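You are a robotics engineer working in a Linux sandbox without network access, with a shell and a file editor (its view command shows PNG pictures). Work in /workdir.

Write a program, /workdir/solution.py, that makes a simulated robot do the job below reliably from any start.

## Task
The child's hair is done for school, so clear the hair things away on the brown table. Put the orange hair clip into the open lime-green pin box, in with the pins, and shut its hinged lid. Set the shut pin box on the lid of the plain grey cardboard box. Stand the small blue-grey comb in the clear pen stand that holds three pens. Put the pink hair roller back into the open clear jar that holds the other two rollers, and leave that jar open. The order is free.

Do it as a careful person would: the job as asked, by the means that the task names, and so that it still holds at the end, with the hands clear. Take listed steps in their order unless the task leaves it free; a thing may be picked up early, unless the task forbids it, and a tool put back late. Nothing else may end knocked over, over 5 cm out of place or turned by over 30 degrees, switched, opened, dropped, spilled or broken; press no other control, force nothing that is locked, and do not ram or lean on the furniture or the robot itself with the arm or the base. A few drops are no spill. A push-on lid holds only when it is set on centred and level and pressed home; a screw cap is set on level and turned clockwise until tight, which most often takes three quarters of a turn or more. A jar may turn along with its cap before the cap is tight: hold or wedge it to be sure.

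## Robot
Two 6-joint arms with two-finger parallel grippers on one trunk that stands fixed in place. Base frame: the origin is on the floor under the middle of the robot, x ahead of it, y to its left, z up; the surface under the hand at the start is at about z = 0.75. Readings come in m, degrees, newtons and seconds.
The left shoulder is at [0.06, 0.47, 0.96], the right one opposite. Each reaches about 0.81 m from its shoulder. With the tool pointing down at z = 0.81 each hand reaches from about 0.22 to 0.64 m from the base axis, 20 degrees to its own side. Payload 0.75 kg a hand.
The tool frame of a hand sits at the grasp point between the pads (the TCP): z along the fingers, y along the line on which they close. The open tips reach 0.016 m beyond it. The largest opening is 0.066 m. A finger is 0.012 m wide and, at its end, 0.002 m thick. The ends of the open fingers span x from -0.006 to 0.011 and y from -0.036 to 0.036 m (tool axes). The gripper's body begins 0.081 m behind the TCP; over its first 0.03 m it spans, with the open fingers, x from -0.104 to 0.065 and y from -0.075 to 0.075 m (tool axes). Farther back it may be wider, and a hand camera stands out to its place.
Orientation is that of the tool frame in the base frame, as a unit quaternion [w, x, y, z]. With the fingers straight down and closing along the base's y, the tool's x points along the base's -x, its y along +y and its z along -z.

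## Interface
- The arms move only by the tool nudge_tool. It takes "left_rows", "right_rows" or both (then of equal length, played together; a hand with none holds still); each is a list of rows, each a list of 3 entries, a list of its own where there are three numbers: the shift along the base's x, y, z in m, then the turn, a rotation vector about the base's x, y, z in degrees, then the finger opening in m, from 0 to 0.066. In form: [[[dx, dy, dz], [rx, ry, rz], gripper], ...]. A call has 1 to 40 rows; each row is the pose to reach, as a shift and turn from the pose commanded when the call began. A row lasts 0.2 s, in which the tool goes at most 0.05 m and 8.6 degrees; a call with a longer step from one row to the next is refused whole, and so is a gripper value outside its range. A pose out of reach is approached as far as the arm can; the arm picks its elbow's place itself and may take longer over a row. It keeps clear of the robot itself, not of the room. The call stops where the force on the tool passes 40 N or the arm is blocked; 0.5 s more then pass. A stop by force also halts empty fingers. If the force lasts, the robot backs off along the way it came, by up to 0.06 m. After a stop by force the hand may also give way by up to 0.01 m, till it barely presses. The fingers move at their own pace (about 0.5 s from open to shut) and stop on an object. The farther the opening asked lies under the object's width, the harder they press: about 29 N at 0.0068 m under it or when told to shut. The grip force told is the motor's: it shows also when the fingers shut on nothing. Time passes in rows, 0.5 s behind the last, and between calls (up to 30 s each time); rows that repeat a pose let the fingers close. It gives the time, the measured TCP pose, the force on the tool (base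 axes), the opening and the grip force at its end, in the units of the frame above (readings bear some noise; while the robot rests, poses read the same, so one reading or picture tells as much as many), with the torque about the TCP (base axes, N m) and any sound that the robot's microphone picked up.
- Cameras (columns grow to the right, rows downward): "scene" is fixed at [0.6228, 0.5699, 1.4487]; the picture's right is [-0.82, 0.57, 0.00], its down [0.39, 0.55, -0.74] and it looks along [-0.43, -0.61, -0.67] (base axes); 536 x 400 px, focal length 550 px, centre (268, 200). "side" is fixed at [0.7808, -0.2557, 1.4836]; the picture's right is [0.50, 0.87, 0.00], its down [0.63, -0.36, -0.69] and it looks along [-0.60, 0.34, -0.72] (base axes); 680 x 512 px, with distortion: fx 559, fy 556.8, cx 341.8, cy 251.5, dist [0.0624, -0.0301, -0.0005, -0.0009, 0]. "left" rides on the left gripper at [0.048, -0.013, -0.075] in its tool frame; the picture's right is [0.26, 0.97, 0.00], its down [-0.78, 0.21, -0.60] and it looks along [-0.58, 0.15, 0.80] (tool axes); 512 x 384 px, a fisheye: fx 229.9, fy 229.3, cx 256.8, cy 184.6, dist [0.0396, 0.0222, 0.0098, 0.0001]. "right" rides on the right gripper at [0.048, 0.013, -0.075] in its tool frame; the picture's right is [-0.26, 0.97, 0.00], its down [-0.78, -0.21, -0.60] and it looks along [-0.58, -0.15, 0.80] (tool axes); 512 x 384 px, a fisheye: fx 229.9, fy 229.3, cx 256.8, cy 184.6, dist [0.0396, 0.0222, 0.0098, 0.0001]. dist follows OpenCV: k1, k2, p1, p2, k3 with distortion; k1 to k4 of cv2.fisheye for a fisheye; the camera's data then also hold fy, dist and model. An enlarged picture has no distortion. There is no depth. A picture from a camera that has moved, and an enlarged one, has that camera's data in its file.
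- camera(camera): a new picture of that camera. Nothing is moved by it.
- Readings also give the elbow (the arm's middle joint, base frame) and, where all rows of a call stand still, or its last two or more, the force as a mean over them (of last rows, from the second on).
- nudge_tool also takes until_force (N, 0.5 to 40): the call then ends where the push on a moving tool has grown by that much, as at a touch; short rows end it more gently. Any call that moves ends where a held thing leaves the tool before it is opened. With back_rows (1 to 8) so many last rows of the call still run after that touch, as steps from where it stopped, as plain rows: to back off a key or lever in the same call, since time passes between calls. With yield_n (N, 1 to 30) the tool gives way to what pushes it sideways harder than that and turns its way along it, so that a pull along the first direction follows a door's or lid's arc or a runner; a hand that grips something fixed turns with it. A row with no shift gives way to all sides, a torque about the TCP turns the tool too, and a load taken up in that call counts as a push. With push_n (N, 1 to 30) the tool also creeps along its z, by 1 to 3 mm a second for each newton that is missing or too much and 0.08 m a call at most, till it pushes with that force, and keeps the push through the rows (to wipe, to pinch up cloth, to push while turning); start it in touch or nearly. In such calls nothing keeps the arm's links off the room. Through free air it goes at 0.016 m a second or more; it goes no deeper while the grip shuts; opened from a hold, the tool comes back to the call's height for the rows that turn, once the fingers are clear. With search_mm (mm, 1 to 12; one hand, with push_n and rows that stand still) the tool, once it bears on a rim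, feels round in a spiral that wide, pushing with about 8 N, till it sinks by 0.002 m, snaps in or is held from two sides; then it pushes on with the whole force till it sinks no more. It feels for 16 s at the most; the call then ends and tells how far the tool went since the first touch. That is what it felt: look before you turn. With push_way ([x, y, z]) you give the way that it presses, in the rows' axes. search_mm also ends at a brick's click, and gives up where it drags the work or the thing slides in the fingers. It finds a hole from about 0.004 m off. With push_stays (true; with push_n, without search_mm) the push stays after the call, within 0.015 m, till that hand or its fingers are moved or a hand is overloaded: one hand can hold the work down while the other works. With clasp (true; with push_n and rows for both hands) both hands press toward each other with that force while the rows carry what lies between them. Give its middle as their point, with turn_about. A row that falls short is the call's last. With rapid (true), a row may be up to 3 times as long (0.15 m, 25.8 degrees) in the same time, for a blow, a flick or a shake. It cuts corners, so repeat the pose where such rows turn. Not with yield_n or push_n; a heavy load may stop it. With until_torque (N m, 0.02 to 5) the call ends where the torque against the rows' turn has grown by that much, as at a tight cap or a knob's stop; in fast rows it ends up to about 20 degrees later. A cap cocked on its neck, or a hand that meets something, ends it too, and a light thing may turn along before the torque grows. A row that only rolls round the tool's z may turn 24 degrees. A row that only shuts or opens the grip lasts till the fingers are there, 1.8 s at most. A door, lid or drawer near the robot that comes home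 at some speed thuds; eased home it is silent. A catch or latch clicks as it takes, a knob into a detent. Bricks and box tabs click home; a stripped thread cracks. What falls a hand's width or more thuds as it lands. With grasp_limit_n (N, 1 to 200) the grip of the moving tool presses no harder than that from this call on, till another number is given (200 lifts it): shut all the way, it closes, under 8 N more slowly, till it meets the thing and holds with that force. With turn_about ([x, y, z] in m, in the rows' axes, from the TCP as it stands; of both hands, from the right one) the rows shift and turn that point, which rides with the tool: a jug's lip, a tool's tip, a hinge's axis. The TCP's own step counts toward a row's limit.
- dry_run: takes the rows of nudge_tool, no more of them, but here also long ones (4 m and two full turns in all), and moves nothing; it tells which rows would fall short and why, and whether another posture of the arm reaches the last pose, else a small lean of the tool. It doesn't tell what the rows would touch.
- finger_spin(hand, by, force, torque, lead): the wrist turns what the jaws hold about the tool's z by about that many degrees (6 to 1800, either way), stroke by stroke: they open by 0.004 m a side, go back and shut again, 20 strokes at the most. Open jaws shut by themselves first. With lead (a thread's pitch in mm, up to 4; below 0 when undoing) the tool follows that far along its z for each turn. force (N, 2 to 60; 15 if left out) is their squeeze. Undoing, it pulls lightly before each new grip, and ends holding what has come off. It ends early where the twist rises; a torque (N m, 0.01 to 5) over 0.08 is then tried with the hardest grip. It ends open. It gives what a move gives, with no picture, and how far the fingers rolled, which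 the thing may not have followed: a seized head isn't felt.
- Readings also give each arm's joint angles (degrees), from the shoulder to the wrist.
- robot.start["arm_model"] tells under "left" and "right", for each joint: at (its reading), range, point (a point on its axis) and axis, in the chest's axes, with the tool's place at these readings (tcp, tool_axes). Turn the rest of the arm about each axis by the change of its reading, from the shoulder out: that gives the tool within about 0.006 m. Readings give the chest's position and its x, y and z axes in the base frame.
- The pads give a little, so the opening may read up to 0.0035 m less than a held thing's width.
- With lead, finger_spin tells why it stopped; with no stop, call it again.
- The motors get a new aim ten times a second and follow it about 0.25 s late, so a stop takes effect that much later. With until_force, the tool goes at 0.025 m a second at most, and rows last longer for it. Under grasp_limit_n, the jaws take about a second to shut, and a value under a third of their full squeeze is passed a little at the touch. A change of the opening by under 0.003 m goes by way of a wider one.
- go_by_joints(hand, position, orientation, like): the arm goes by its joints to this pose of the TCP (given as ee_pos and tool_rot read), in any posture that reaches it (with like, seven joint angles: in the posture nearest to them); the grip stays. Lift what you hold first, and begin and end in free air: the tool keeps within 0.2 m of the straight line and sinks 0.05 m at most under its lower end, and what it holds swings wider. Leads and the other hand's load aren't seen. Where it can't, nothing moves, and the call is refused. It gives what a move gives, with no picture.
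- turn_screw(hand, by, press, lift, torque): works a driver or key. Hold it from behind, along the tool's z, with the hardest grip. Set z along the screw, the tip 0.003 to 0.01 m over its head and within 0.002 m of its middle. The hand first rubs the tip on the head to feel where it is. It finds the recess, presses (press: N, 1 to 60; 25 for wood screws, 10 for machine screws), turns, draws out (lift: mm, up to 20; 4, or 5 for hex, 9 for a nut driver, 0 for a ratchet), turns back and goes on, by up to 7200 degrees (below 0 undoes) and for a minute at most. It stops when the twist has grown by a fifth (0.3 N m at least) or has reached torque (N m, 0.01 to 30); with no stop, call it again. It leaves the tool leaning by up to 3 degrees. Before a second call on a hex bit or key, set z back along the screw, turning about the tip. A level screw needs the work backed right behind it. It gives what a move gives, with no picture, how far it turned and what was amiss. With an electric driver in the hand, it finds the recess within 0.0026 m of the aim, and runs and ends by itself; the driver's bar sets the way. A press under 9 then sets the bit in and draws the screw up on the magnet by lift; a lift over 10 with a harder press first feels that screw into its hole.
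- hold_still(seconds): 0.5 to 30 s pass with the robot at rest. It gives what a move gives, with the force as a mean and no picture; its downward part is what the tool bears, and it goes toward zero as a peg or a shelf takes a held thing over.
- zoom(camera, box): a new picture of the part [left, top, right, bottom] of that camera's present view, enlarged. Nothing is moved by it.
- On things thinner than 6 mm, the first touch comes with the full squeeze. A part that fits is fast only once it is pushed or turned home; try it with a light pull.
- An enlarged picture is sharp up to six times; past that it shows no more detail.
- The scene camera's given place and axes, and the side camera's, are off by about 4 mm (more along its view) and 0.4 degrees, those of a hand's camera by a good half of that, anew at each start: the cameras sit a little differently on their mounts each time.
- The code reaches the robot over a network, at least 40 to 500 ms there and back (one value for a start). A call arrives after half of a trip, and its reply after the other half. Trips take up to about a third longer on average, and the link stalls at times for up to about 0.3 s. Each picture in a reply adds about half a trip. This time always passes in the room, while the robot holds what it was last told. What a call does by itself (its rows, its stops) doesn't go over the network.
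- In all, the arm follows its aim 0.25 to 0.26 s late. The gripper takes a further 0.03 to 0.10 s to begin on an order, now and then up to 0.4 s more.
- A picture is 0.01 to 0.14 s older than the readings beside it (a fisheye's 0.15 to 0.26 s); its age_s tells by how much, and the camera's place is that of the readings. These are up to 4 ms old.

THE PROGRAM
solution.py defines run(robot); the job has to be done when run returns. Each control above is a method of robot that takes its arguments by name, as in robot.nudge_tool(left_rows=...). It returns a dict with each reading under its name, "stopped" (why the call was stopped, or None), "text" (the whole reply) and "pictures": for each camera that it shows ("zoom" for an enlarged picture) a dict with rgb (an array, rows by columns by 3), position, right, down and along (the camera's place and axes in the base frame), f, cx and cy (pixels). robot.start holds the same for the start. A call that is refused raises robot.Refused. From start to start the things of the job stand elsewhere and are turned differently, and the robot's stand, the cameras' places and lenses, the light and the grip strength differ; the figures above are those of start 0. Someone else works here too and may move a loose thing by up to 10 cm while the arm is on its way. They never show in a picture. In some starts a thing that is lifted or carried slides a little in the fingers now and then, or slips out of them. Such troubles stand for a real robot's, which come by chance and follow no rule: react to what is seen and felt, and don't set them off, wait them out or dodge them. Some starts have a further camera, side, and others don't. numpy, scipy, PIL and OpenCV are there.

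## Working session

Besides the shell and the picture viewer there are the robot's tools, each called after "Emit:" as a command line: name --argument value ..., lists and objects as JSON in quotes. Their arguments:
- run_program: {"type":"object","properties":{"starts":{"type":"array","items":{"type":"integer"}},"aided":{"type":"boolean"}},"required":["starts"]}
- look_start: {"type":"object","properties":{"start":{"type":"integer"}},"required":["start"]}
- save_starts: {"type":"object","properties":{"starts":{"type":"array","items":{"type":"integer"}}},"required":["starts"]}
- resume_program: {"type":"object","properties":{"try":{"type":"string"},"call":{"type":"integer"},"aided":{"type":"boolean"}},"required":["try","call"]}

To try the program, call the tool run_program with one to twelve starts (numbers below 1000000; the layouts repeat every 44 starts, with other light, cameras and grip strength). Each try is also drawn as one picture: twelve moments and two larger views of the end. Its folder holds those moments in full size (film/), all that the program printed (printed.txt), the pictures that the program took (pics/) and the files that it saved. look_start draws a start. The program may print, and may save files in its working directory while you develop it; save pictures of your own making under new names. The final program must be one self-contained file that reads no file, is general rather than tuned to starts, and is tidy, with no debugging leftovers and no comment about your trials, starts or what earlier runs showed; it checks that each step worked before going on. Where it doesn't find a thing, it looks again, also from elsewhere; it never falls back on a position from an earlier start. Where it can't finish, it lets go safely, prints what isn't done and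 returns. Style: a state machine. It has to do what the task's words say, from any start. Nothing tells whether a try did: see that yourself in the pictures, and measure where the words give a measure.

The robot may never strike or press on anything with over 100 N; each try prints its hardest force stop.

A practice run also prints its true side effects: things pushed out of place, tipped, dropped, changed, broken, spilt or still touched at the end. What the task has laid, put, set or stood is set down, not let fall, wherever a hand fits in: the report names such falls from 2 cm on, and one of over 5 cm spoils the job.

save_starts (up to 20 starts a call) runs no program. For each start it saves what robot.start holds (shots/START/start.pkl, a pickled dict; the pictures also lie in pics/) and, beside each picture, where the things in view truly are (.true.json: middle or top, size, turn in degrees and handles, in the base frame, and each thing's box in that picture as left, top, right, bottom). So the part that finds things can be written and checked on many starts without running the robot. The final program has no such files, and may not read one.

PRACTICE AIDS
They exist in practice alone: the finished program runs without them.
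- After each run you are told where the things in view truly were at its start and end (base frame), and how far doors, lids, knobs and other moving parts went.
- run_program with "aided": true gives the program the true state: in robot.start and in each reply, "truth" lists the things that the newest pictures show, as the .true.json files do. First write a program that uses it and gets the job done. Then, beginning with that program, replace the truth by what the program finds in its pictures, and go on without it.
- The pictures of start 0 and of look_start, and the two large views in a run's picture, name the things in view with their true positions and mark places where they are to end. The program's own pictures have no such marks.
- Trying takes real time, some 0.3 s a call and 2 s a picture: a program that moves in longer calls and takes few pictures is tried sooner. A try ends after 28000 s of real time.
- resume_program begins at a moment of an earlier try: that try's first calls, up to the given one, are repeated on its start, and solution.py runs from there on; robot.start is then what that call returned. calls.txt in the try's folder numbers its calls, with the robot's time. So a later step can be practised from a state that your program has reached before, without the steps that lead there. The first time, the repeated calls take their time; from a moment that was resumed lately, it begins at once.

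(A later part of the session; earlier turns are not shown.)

Emit:
run_program --starts '[148,149,150,151,152,153,154,155]' --aided true

```text
start 148: the program ran to its end; ended at 473 s after 236 calls; force stops 0; side effects: none; picture: runs/053_start148/film.png
truly, at the start (base frame, m): orange hair clip middle [0.43, -0.106, 0.751], turned 165.0 degrees; pin box middle [0.308, -0.132, 0.76], turned 108.0 degrees; pin box lid middle [0.271, -0.145, 0.799], turned to 101.1 degrees (shut 0.0, open 115.0); gift box lid middle [0.54, 0.04, 0.811], turned -90.0 degrees; fine comb middle [0.251, 0.2, 0.751], turned -90.0 degrees; pen stand middle [0.42, 0.23, 0.788], turned -90.0 degrees; hair roller middle [0.226, -0.026, 0.78], turned -167.0 degrees; roller jar middle [0.4, 0.1, 0.794], turned -90.0 degrees; hair pin middle [0.322, -0.128, 0.755], turned 103.0 degrees; hair pin middle [0.309, -0.132, 0.755], turned 108.0 degrees; hair pin middle [0.296, -0.136, 0.755], turned 113.0 degrees; hair roller middle [0.392, 0.114, 0.784], turned -145.0 degrees; orange hair clip jaw middle [0.427, -0.105, 0.758], turned to -0.0 degrees (shut 0.0, open 26.0); hair roller middle [0.415, 0.1, 0.784], turned -145.0 degrees; pen middle [0.413, 0.203, 0.811], turned -91.0 degrees; pen middle [0.413, 0.236, 0.812], turned -87.0 degrees
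truly, at the end (base frame, m): orange hair clip middle [0.538, 0.041, 0.82], turned -146.0 degrees; pin box middle [0.542, 0.043, 0.823], turned 74.0 degrees; pin box lid middle [0.543, 0.043, 0.837], turned to -0.0 degrees (shut 0.0, open 115.0); gift box lid middle [0.54, 0.04, 0.811], turned -90.0 degrees; fine comb middle [0.405, 0.225, 0.801], turned -87.0 degrees; pen stand middle [0.42, 0.23, 0.788], turned -90.0 degrees; hair roller middle [0.393, 0.088, 0.784], turned -137.0 degrees; roller jar middle [0.4, 0.1, 0.794], turned -90.0 degrees; pen middle [0.414, 0.236, 0.813], turned -86.0 degrees; pen middle [0.43, 0.242, 0.808], turned -90.0 degrees; folded notice middle [0.523, 0.444, 0.765], its own corners [[0.44, 0.408, 0.75], [0.46, 0.392, 0.807], [0.561, 0.516, 0.807], [0.541, 0.533, 0.75]], 53% lying open; pen middle [0.413, 0.203, 0.812], turned -91.0 degrees; hair piece middle [0.51, -0.325, 0.753], its own corners [[0.491, -0.185, 0.753], [0.471, -0.425, 0.753], [0.543, -0.465, 0.753], [0.529, -0.185, 0.753]], 100% lying open; hairbrush middle [0.598, -0.358, 0.77], turned -90.0 degrees; charging plug middle [0.524, 0.245, 0.753], turned 141.0 degrees; phone middle [0.596, 0.353, 0.754], turned 141.0 degrees
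truly, parts that move: pin box lid turns from 0 (shut) to 115 (open) degrees: 101.1 at the start, 0 to 101.1 on the way, -0 at the end; orange hair clip jaw turns from 0 (shut) to 26 (open) degrees: -0 at the start, -0 to -0 on the way, -0 at the end; section clip jaw turns from 0 (shut) to 26 (open) degrees: -0 at the start, -0 to -0 on the way, -0 at the end

start 149: the program ran to its end; ended at 539 s after 236 calls; force stops 0; side effects: none; picture: runs/053_start149/film.png
truly, at the start (base frame, m): orange hair clip middle [0.442, -0.1, 0.751], turned -122.0 degrees; pin box middle [0.558, 0.03, 0.76], turned -61.0 degrees; pin box lid middle [0.592, 0.049, 0.799], turned to 101.1 degrees (shut 0.0, open 115.0); gift box lid middle [0.566, 0.198, 0.811], turned -45.0 degrees; fine comb middle [0.248, 0.107, 0.751], turned -45.0 degrees; pen stand middle [0.346, 0.247, 0.788], turned -45.0 degrees; hair roller middle [0.489, -0.051, 0.78], turned -106.0 degrees; roller jar middle [0.424, 0.141, 0.794], turned -45.0 degrees; pen middle [0.36, 0.224, 0.811], turned -46.0 degrees; pen middle [0.337, 0.247, 0.812], turned -42.0 degrees; pen middle [0.345, 0.263, 0.808], turned -44.0 degrees; hair roller middle [0.409, 0.146, 0.784], turned -100.0 degrees; orange hair clip jaw middle [0.441, -0.102, 0.758], turned to -0.0 degrees (shut 0.0, open 26.0); hair roller middle [0.435, 0.152, 0.784], turned -100.0 degrees; charging plug middle [0.409, 0.331, 0.753], turned -174.0 degrees; hair pin middle [0.545, 0.023, 0.755], turned -66.0 degrees
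truly, at the end (base frame, m): orange hair clip middle [0.566, 0.195, 0.82], turned -20.0 degrees; pin box middle [0.567, 0.199, 0.823], turned 30.0 degrees; pin box lid middle [0.567, 0.198, 0.837], turned to -0.0 degrees (shut 0.0, open 115.0); gift box lid middle [0.566, 0.198, 0.811], turned -45.0 degrees; fine comb middle [0.339, 0.233, 0.801], turned -43.0 degrees; pen stand middle [0.346, 0.247, 0.788], turned -45.0 degrees; hair roller middle [0.426, 0.129, 0.784], turned -121.0 degrees; roller jar middle [0.424, 0.141, 0.794], turned -45.0 degrees; folded notice middle [0.269, 0.472, 0.765], its own corners [[0.234, 0.388, 0.75], [0.26, 0.39, 0.807], [0.244, 0.549, 0.807], [0.218, 0.547, 0.75]], 53% lying open; phone middle [0.384, 0.458, 0.754], turned -174.0 degrees; pen middle [0.345, 0.263, 0.808], turned -44.0 degrees; pen middle [0.338, 0.247, 0.813], turned -41.0 degrees; charging plug middle [0.409, 0.331, 0.753], turned -174.0 degrees; pen middle [0.361, 0.224, 0.812], turned -46.0 degrees; hair roller middle [0.409, 0.145, 0.784], turned -99.0 degrees; radio tuning knob middle [0.627, 0.478, 0.777], turned to 0.0 degrees (shut 0.0, open 270.0)
truly, parts that move: pin box lid turns from 0 (shut) to 115 (open) degrees: 101.1 at the start, -0 to 101.4 on the way, -0 at the end; orange hair clip jaw turns from 0 (shut) to 26 (open) degrees: -0 at the start, -0 to -0 on the way, -0 at the end; radio tuning knob turns from 0 (shut) to 270 (open) degrees: 0 at the start, 0 to 0 on the way, 0 at the end

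start 150: the program ran to its end; ended at 545 s after 272 calls; force stops 0; side effects: none; picture: runs/053_start150/film.png
truly, at the start (base frame, m): orange hair clip middle [0.663, -0.113, 0.751], turned 2.0 degrees; pin box middle [0.541, -0.047, 0.76], turned -142.0 degrees; pin box lid middle [0.566, -0.079, 0.799], turned to 101.1 degrees (shut 0.0, open 115.0); gift box lid middle [0.601, 0.092, 0.811], turned -45.0 degrees; fine comb middle [0.284, 0.001, 0.751], turned -45.0 degrees; pen stand middle [0.382, 0.141, 0.788], turned -45.0 degrees; hair roller middle [0.55, -0.146, 0.78], turned 56.0 degrees; roller jar middle [0.46, 0.035, 0.794], turned -45.0 degrees; pen middle [0.373, 0.141, 0.812], turned -42.0 degrees; pen middle [0.396, 0.118, 0.811], turned -46.0 degrees; pen middle [0.381, 0.157, 0.808], turned -44.0 degrees; hair roller middle [0.445, 0.04, 0.784], turned -100.0 degrees; hair roller middle [0.471, 0.046, 0.784], turned -100.0 degrees; charging plug middle [0.445, 0.225, 0.753], turned -174.0 degrees; folded notice middle [0.304, 0.366, 0.765], its own corners [[0.27, 0.282, 0.75], [0.295, 0.284, 0.807], [0.279, 0.443, 0.807], [0.253, 0.441, 0.75]], 53% lying open; phone middle [0.419, 0.352, 0.754], turned -174.0 degrees
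truly, at the end (base frame, m): orange hair clip middle [0.61, 0.093, 0.82], turned -29.0 degrees; pin box middle [0.607, 0.086, 0.823], turned 164.0 degrees; pin box lid middle [0.608, 0.087, 0.837], turned to -0.0 degrees (shut 0.0, open 115.0); gift box lid middle [0.602, 0.092, 0.811], turned -45.0 degrees; fine comb middle [0.376, 0.125, 0.801], turned -44.0 degrees; pen stand middle [0.382, 0.141, 0.788], turned -45.0 degrees; hair roller middle [0.463, 0.021, 0.784], turned 99.0 degrees; roller jar middle [0.459, 0.035, 0.794], turned -46.0 degrees; folded notice middle [0.304, 0.366, 0.765], its own corners [[0.27, 0.282, 0.75], [0.295, 0.284, 0.807], [0.279, 0.443, 0.807], [0.253, 0.441, 0.75]], 53% lying open; phone middle [0.419, 0.352, 0.754], turned -174.0 degrees; pen middle [0.381, 0.157, 0.808], turned -44.0 degrees; charging plug middle [0.445, 0.225, 0.753], turned -174.0 degrees; pen middle [0.373, 0.141, 0.813], turned -41.0 degrees; pen middle [0.396, 0.118, 0.812], turned -46.0 degrees; right wardrobe door middle [-0.001, 0.811, 1.019], turned to 0.0 degrees (shut 0.0, open 88.0)
truly, parts that move: pin box lid turns from 0 (shut) to 115 (open) degrees: 101.1 at the start, 0 to 101.6 on the way, -0 at the end; right wardrobe door turns from 0 (shut) to 88 (open) degrees: 0 at the start, 0 to 0 on the way, 0 at the end; orange hair clip jaw turns from 0 (shut) to 26 (open) degrees: -0 at the start, -0 to -0 on the way, -0 at the end; card wallet flap turns from 0 (shut) to 170 (open) degrees: -0 at the start, -0 to -0 on the way, -0 at the end; radio tuning knob turns from 0 (shut) to 270 (open) degrees: 0 at the start, 0 to 0 on the way, 0 at the end; trinket box lid turns from 0 (shut) to 105 (open) degrees: -0 at the start, -0 to -0 on the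 way, -0 at the end

start 151: the program ran to its end; ended at 574 s after 277 calls; force stops 0; side effects: none; picture: runs/053_start151/film.png
truly, at the start (base frame, m): orange hair clip middle [0.595, -0.201, 0.751], turned -27.0 degrees; pin box middle [0.646, -0.163, 0.76], turned -18.0 degrees; pin box lid middle [0.658, -0.126, 0.799], turned to 101.1 degrees (shut 0.0, open 115.0); gift box lid middle [0.601, 0.092, 0.811], turned -45.0 degrees; fine comb middle [0.284, 0.001, 0.751], turned -45.0 degrees; pen stand middle [0.382, 0.142, 0.788], turned -45.0 degrees; hair roller middle [0.477, -0.148, 0.78], turned 171.0 degrees; roller jar middle [0.46, 0.036, 0.794], turned -45.0 degrees; pen middle [0.396, 0.118, 0.811], turned -46.0 degrees; pen middle [0.373, 0.141, 0.812], turned -42.0 degrees; pen middle [0.381, 0.157, 0.808], turned -44.0 degrees; hair roller middle [0.445, 0.04, 0.784], turned -99.0 degrees; hair roller middle [0.471, 0.046, 0.784], turned -99.0 degrees; charging plug middle [0.444, 0.225, 0.753], turned -174.0 degrees; gift box middle [0.601, 0.092, 0.779], turned -45.0 degrees; folded notice middle [0.304, 0.366, 0.765], its own corners [[0.27, 0.282, 0.75], [0.295, 0.284, 0.807], [0.279, 0.443, 0.807], [0.253, 0.441, 0.75]], 53% lying open
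truly, at the end (base frame, m): orange hair clip middle [0.604, 0.087, 0.82], turned 27.0 degrees; pin box middle [0.602, 0.089, 0.823], turned -1.0 degrees; pin box lid middle [0.602, 0.089, 0.837], turned to -0.0 degrees (shut 0.0, open 115.0); gift box lid middle [0.601, 0.092, 0.811], turned -45.0 degrees; fine comb middle [0.374, 0.126, 0.801], turned -44.0 degrees; pen stand middle [0.381, 0.141, 0.788], turned -46.0 degrees; hair roller middle [0.463, 0.021, 0.784], turned -161.0 degrees; roller jar middle [0.46, 0.036, 0.794], turned -45.0 degrees; folded notice middle [0.304, 0.366, 0.765], its own corners [[0.27, 0.282, 0.75], [0.295, 0.284, 0.807], [0.279, 0.443, 0.807], [0.253, 0.441, 0.75]], 53% lying open; phone middle [0.419, 0.352, 0.754], turned -174.0 degrees; pen middle [0.38, 0.156, 0.808], turned -45.0 degrees; charging plug middle [0.444, 0.225, 0.753], turned -174.0 degrees; pen middle [0.373, 0.141, 0.813], turned -41.0 degrees; pen middle [0.395, 0.117, 0.812], turned -46.0 degrees; right wardrobe door middle [-0.001, 0.811, 1.019], turned to 0.0 degrees (shut 0.0, open 88.0)
truly, parts that move: pin box lid turns from 0 (shut) to 115 (open) degrees: 101.1 at the start, 0 to 101.3 on the way, -0 at the end; right wardrobe door turns from 0 (shut) to 88 (open) degrees: 0 at the start, 0 to 0 on the way, 0 at the end; orange hair clip jaw turns from 0 (shut) to 26 (open) degrees: -0 at the start, -0 to -0 on the way, -0 at the end; card wallet flap turns from 0 (shut) to 170 (open) degrees: -0 at the start, -0 to -0 on the way, -0 at the end

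start 152: the program ran to its end; ended at 612 s after 276 calls; force stops 1, the hardest at 40 N; side effects: none; picture: runs/053_start152/film.png
truly, at the start (base frame, m): orange hair clip middle [0.659, -0.223, 0.751], turned -172.0 degrees; pin box middle [0.537, -0.033, 0.76], turned 121.0 degrees; pin box lid middle [0.503, -0.053, 0.799], turned to 101.1 degrees (shut 0.0, open 115.0); gift box lid middle [0.601, 0.092, 0.811], turned -45.0 degrees; fine comb middle [0.284, 0.001, 0.751], turned -45.0 degrees; pen stand middle [0.382, 0.141, 0.788], turned -45.0 degrees; hair roller middle [0.457, -0.088, 0.78], turned 52.0 degrees; roller jar middle [0.46, 0.035, 0.794], turned -45.0 degrees; pen middle [0.373, 0.141, 0.812], turned -42.0 degrees; pen middle [0.381, 0.157, 0.808], turned -44.0 degrees; pen middle [0.396, 0.118, 0.811], turned -46.0 degrees; hair roller middle [0.445, 0.04, 0.784], turned -100.0 degrees; hair roller middle [0.471, 0.046, 0.784], turned -100.0 degrees; charging plug middle [0.445, 0.225, 0.753], turned -174.0 degrees; folded notice middle [0.304, 0.366, 0.765], its own corners [[0.27, 0.282, 0.75], [0.295, 0.284, 0.807], [0.279, 0.443, 0.807], [0.253, 0.441, 0.75]], 53% lying open; phone middle [0.419, 0.352, 0.754], turned -174.0 degrees
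truly, at the end (base frame, m): orange hair clip middle [0.604, 0.096, 0.82], turned 166.0 degrees; pin box middle [0.605, 0.09, 0.823], turned 165.0 degrees; pin box lid middle [0.605, 0.09, 0.837], turned to -0.0 degrees (shut 0.0, open 115.0); gift box lid middle [0.601, 0.092, 0.811], turned -45.0 degrees; fine comb middle [0.374, 0.128, 0.801], turned -43.0 degrees; pen stand middle [0.382, 0.141, 0.788], turned -45.0 degrees; hair roller middle [0.464, 0.023, 0.784], turned 67.0 degrees; roller jar middle [0.46, 0.036, 0.794], turned -44.0 degrees; folded notice middle [0.304, 0.366, 0.765], its own corners [[0.27, 0.282, 0.75], [0.295, 0.284, 0.807], [0.279, 0.443, 0.807], [0.253, 0.441, 0.75]], 53% lying open; phone middle [0.419, 0.352, 0.754], turned -174.0 degrees; pen middle [0.381, 0.157, 0.808], turned -44.0 degrees; charging plug middle [0.445, 0.225, 0.753], turned -174.0 degrees; pen middle [0.373, 0.141, 0.813], turned -41.0 degrees; pen middle [0.396, 0.118, 0.811], turned -46.0 degrees; right wardrobe door middle [-0.001, 0.811, 1.019], turned to 0.0 degrees (shut 0.0, open 88.0)
truly, parts that move: pin box lid turns from 0 (shut) to 115 (open) degrees: 101.1 at the start, -0 to 105.5 on the way, -0 at the end; right wardrobe door turns from 0 (shut) to 88 (open) degrees: 0 at the start, 0 to 0 on the way, 0 at the end; orange hair clip jaw turns from 0 (shut) to 26 (open) degrees: -0 at the start, -0 to 0.7 on the way, -0 at the end; card wallet flap turns from 0 (shut) to 170 (open) degrees: -0 at the start, -0 to -0 on the way, -0 at the end

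start 153: the program ran to its end; ended at 492 s after 237 calls; force stops 0; side effects: none; picture: runs/053_start153/film.png
truly, at the start (base frame, m): orange hair clip middle [0.397, -0.188, 0.751], turned 66.0 degrees; pin box middle [0.332, -0.167, 0.76], turned 105.0 degrees; pin box lid middle [0.294, -0.178, 0.799], turned to 101.1 degrees (shut 0.0, open 115.0); gift box lid middle [0.54, -0.06, 0.811], turned -90.0 degrees; fine comb middle [0.251, 0.1, 0.751], turned -90.0 degrees; pen stand middle [0.42, 0.13, 0.788], turned -90.0 degrees; hair roller middle [0.232, -0.18, 0.78], turned -22.0 degrees; roller jar middle [0.4, 0.0, 0.794], turned -90.0 degrees; pen middle [0.413, 0.103, 0.811], turned -91.0 degrees; pen middle [0.413, 0.136, 0.812], turned -87.0 degrees; hair roller middle [0.392, 0.014, 0.784], turned -145.0 degrees; pen middle [0.43, 0.142, 0.808], turned -89.0 degrees; hair roller middle [0.415, 0.0, 0.784], turned -145.0 degrees; gift box middle [0.54, -0.06, 0.779], turned -90.0 degrees; charging plug middle [0.524, 0.145, 0.753], turned 141.0 degrees; hair pin middle [0.347, -0.164, 0.755], turned 100.0 degrees
truly, at the end (base frame, m): orange hair clip middle [0.543, -0.056, 0.82], turned -87.0 degrees; pin box middle [0.544, -0.057, 0.823], turned 88.0 degrees; pin box lid middle [0.544, -0.057, 0.837], turned to -0.0 degrees (shut 0.0, open 115.0); gift box lid middle [0.54, -0.06, 0.811], turned -90.0 degrees; fine comb middle [0.402, 0.124, 0.801], turned -94.0 degrees; pen stand middle [0.418, 0.13, 0.788], turned -91.0 degrees; hair roller middle [0.393, -0.009, 0.784], turned -37.0 degrees; roller jar middle [0.4, 0.001, 0.794], turned -89.0 degrees; hair piece middle [0.51, -0.425, 0.753], its own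 corners [[0.491, -0.285, 0.753], [0.471, -0.525, 0.753], [0.543, -0.565, 0.753], [0.529, -0.285, 0.753]], 100% lying open; folded notice middle [0.523, 0.344, 0.765], its own corners [[0.44, 0.308, 0.75], [0.46, 0.292, 0.807], [0.561, 0.416, 0.807], [0.541, 0.433, 0.75]], 53% lying open; hairbrush middle [0.598, -0.458, 0.77], turned -90.0 degrees; pen middle [0.412, 0.136, 0.813], turned -86.0 degrees; pen middle [0.429, 0.141, 0.808], turned -91.0 degrees; hair band crimp middle [0.575, -0.319, 0.753], turned -90.0 degrees; hair band middle [0.575, -0.302, 0.752]; pen middle [0.411, 0.103, 0.812], turned -94.0 degrees
truly, parts that move: pin box lid turns from 0 (shut) to 115 (open) degrees: 101.1 at the start, 0 to 101.1 on the way, -0 at the end; orange hair clip jaw turns from 0 (shut) to 26 (open) degrees: -0 at the start, -0 to -0 on the way, -0 at the end

start 154: the program ran to its end; ended at 429 s after 199 calls; force stops 0; side effects: none; picture: runs/053_start154/film.png
truly, at the start (base frame, m): orange hair clip middle [0.233, -0.108, 0.751], turned 90.0 degrees; pin box middle [0.375, -0.13, 0.76], turned -155.0 degrees; pin box lid middle [0.392, -0.165, 0.799], turned to 101.1 degrees (shut 0.0, open 115.0); gift box lid middle [0.54, 0.04, 0.811], turned -90.0 degrees; fine comb middle [0.251, 0.2, 0.751], turned -90.0 degrees; pen stand middle [0.42, 0.23, 0.788], turned -90.0 degrees; hair roller middle [0.257, -0.018, 0.78], turned 84.0 degrees; roller jar middle [0.4, 0.1, 0.794], turned -90.0 degrees; pen middle [0.413, 0.203, 0.811], turned -91.0 degrees; hair roller middle [0.392, 0.114, 0.784], turned -145.0 degrees; pen middle [0.413, 0.236, 0.812], turned -87.0 degrees; hair roller middle [0.415, 0.1, 0.784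], turned -145.0 degrees; pen middle [0.43, 0.242, 0.808], turned -89.0 degrees; hair pin middle [0.375, -0.129, 0.755], turned -155.0 degrees; hair pin middle [0.369, -0.116, 0.755], turned -160.0 degrees; hair pin middle [0.381, -0.142, 0.755], turned -150.0 degrees
truly, at the end (base frame, m): orange hair clip middle [0.549, 0.043, 0.82], turned -147.0 degrees; pin box middle [0.546, 0.042, 0.823], turned -150.0 degrees; pin box lid middle [0.546, 0.043, 0.837], turned to -0.0 degrees (shut 0.0, open 115.0); gift box lid middle [0.541, 0.04, 0.811], turned -90.0 degrees; fine comb middle [0.405, 0.221, 0.804], turned -90.0 degrees; pen stand middle [0.42, 0.23, 0.788], turned -90.0 degrees; hair roller middle [0.391, 0.087, 0.784], turned 84.0 degrees; roller jar middle [0.399, 0.1, 0.794], turned -90.0 degrees; pen middle [0.414, 0.236, 0.813], turned -86.0 degrees; pen middle [0.43, 0.242, 0.808], turned -89.0 degrees; folded notice middle [0.523, 0.444, 0.765], its own corners [[0.44, 0.408, 0.75], [0.46, 0.392, 0.807], [0.561, 0.516, 0.807], [0.541, 0.533, 0.75]], 53% lying open; pen middle [0.414, 0.203, 0.812], turned -91.0 degrees; hair piece middle [0.51, -0.325, 0.753], its own corners [[0.491, -0.185, 0.753], [0.471, -0.425, 0.753], [0.543, -0.465, 0.753], [0.529, -0.185, 0.753]], 100% lying open; hairbrush middle [0.598, -0.358, 0.77], turned -90.0 degrees; charging plug middle [0.524, 0.245, 0.753], turned 141.0 degrees; phone middle [0.596, 0.353, 0.754], turned 141.0 degrees
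truly, parts that move: pin box lid turns from 0 (shut) to 115 (open) degrees: 101.1 at the start, 0 to 101.1 on the way, -0 at the end; orange hair clip jaw turns from 0 (shut) to 26 (open) degrees: -0 at the start, -0 to -0 on the way, -0 at the end; section clip jaw turns from 0 (shut) to 26 (open) degrees: -0 at the start, -0 to -0 on the way, -0 at the end

start 155: the program ran to its end; ended at 465 s after 229 calls; force stops 0; side effects: none; picture: runs/053_start155/film.png
truly, at the start (base frame, m): orange hair clip middle [0.3, -0.037, 0.751], turned 49.0 degrees; pin box middle [0.465, -0.047, 0.76], turned -115.0 degrees; pin box lid middle [0.5, -0.064, 0.799], turned to 101.1 degrees (shut 0.0, open 115.0); gift box lid middle [0.59, 0.19, 0.811], turned -90.0 degrees; fine comb middle [0.301, 0.35, 0.751], turned -90.0 degrees; pen stand middle [0.47, 0.38, 0.788], turned -90.0 degrees; hair roller middle [0.329, 0.125, 0.78], turned 103.0 degrees; roller jar middle [0.45, 0.25, 0.794], turned -90.0 degrees; orange hair clip jaw middle [0.302, -0.035, 0.758], turned to -0.0 degrees (shut 0.0, open 26.0); hair pin middle [0.451, -0.041, 0.755], turned -120.0 degrees; hair pin middle [0.464, -0.047, 0.755], turned -115.0 degrees; hair pin middle [0.477, -0.053, 0.755], turned -110.0 degrees; hair roller middle [0.442, 0.264, 0.784], turned -145.0 degrees; hair roller middle [0.465, 0.25, 0.784], turned -145.0 degrees; pen middle [0.463, 0.353, 0.811], turned -91.0 degrees; hair piece middle [0.56, -0.175, 0.753], its own corners [[0.541, -0.035, 0.753], [0.521, -0.275, 0.753], [0.593, -0.315, 0.753], [0.579, -0.035, 0.753]], 100% lying open
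truly, at the end (base frame, m): orange hair clip middle [0.594, 0.187, 0.82], turned 42.0 degrees; pin box middle [0.593, 0.189, 0.823], turned -89.0 degrees; pin box lid middle [0.593, 0.189, 0.837], turned to -0.0 degrees (shut 0.0, open 115.0); gift box lid middle [0.59, 0.19, 0.811], turned -90.0 degrees; fine comb middle [0.454, 0.374, 0.801], turned -90.0 degrees; pen stand middle [0.47, 0.38, 0.788], turned -90.0 degrees; hair roller middle [0.443, 0.24, 0.784], turned 148.0 degrees; roller jar middle [0.45, 0.25, 0.794], turned -90.0 degrees; pen middle [0.464, 0.386, 0.813], turned -85.0 degrees; pen middle [0.463, 0.353, 0.812], turned -94.0 degrees; pen middle [0.48, 0.392, 0.808], turned -89.0 degrees; hair roller middle [0.442, 0.264, 0.784], turned -145.0 degrees; hair roller middle [0.465, 0.25, 0.784], turned -145.0 degrees; charging plug middle [0.574, 0.395, 0.753], turned 141.0 degrees; folded notice middle [0.573, 0.594, 0.765], its own corners [[0.49, 0.558, 0.75], [0.51, 0.542, 0.807], [0.611, 0.666, 0.807], [0.591, 0.683, 0.75]], 53% lying open; phone middle [0.646, 0.503, 0.754], turned 141.0 degrees
truly, parts that move: pin box lid turns from 0 (shut) to 115 (open) degrees: 101.1 at the start, -0 to 101.1 on the way, -0 at the end; orange hair clip jaw turns from 0 (shut) to 26 (open) degrees: -0 at the start, -0 to 0.5 on the way, -0 at the end; section clip jaw turns from 0 (shut) to 26 (open) degrees: -0 at the start, -0 to -0 on the way, -0 at the end
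```

```bash
cd /workdir/dev; python3 rep.py 53
```

```text
##### 053_start148
  roller>jar l5.6 | comb>stand l3.5
      hold #83 SLID 28.2 q 0.28 0.44 0.42 [-1.7 0. 4.4] 2.8°
  clip>pin r2.6 | pin box>lid r1.9 | pin box>grey r4.9
      !! stopped 172 stopped in row 9 (right hand): the held thing left the tool; the commanded e114
      Trouble: the right arm stopped: stopped in row 9 (right hand): the held thing left the tool; the commanded pose is now the measured one
      follow pin box #193 [ -8. -39.4] 6.1° q0.47 lid 0.0
      pin box (305,-168) 114° q0.47 | grey box (541,42) 0° q0.47 | jar (401,101) 0° q0.43 | stand (422,230) -0° q0.41
  pin box>grey r5.0
      real 410 s, cpu 62 s, calls 237 looks 69 77F 79
##### 053_start149
  roller>jar l7.1 | comb>stand l3.2 | pin box> l7.9
      lowered #128 err [ 2.6 -3.6 -0.9] 1.0°
  clip>pin r4.6 | pin box>lid l1.6 | pin box>grey l4.6
      real 452 s, cpu 65 s, calls 237 looks 12F 69F 73 81F 83F 217
##### 053_start150
  roller> r8.6 | roller>jar l5.2 | comb>stand l2.9 | pin box> r10.4
      lowered #159 err [1.9 3.4 0.1] 1.0°
  clip>pin r6.9
      hold #190 SLID 11.3 q 0.30 0.45 0.45 [ 0.3 -0.4 -2.2] -2.5°
  pin box>lid r0.5
      >> #213-214 pin box [3. 5. 0.] yaw 153.0 153.0 tilt 0
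      follow pin box #223 [2.5 3.7] 0.5° q0.46 lid 0.2
  pin box>grey l4.7
      lowered #262 err [ 5.4 -3. -0.7] 2.1°
      real 462 s, cpu 74 s, calls 273 looks 11F 148 153F
##### 053_start151
  roller> r8.5 | roller>jar l5.2 | comb>stand l2.9
      hold #120 SLID 28.0 q 0.31 0.46 0.41 [-3.9 0.4 4.4] 0.5°
  pin box> r7.8 | clip>pin r2.8
      hold #195 SLID 11.1 q 0.46 0.58 0.66 [-1.9 -0.6 9. ] 9.3°
      hold #198 SLID 11.1 q 0.42 0.51 0.55 [ 1.3 0.7 -4.8] 5.0°
  pin box>lid l2.7 | pin box>grey l4.7
      hold #256 SLID 59.2 q 0.32 0.44 0.41 [-0.7 0.3 1.2] -3.0°
      real 493 s, cpu 75 s, calls 278 looks 11F 115 198F 200F 216 239 246 248F
##### 053_start152
  roller> r8.5 | roller>jar l5.3
      SLID jam #89-93 rose 6.8 short 0.4
  comb>stand l3.0 | pin box> r13.7
      !! stopped 150 stopped in row 1 (right hand): the force on the tool passed its limit at 40 e43
  clip>pin r3.6 | pin box>lid r1.5 | pin box>grey l4.8
      real 486 s, cpu 75 s, calls 277 looks 79 108 116F 118 244 250 252 272
##### 053_start153
  roller> r8.9 | roller>jar l5.6 | comb>stand l3.4
      hold #119 SLID 27.9 q 0.32 0.46 0.41 [-1.3 0.1 4.8] 2.0°
  clip>pin r3.1
      hold #161 SLID 11.2 q 0.30 0.47 0.51 [ 0.5 0.8 -5.9] 16.1°
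  pin box>lid r0.6 | pin box>grey r4.6
      real 405 s, cpu 61 s, calls 238 looks 106 114
##### 053_start154
  roller>jar l5.6 | comb>stand l3.5
      lowered #71 err [ 2. -2.7 0.9] 0.7°
  clip>pin r6.9
      follow clip #101 LOST [0. 0.] 0.0° q0.43
      hold #120 SLID 11.0 q 0.42 0.54 0.59 [-2.5 -1.3 5.1] 18.7°
  pin box>lid r0.4 | pin box>grey r7.3
      hold #177 SLID 59.1 q 0.24 0.42 0.41 [-1. -0.2 1.2] -3.7°
      real 361 s, cpu 47 s, calls 200 looks 67 75F 77
##### 053_start155
  roller>jar l5.3 | comb>stand l4.7 | clip>pin r3.1 | pin box>lid r0.9
      follow pin box #151 [-4.8 2.1] 0.6° q0.47 lid -0.3
  pin box> r8.0 | pin box>grey l4.4
      real 398 s, cpu 50 s, calls 230 looks 68 76F
```

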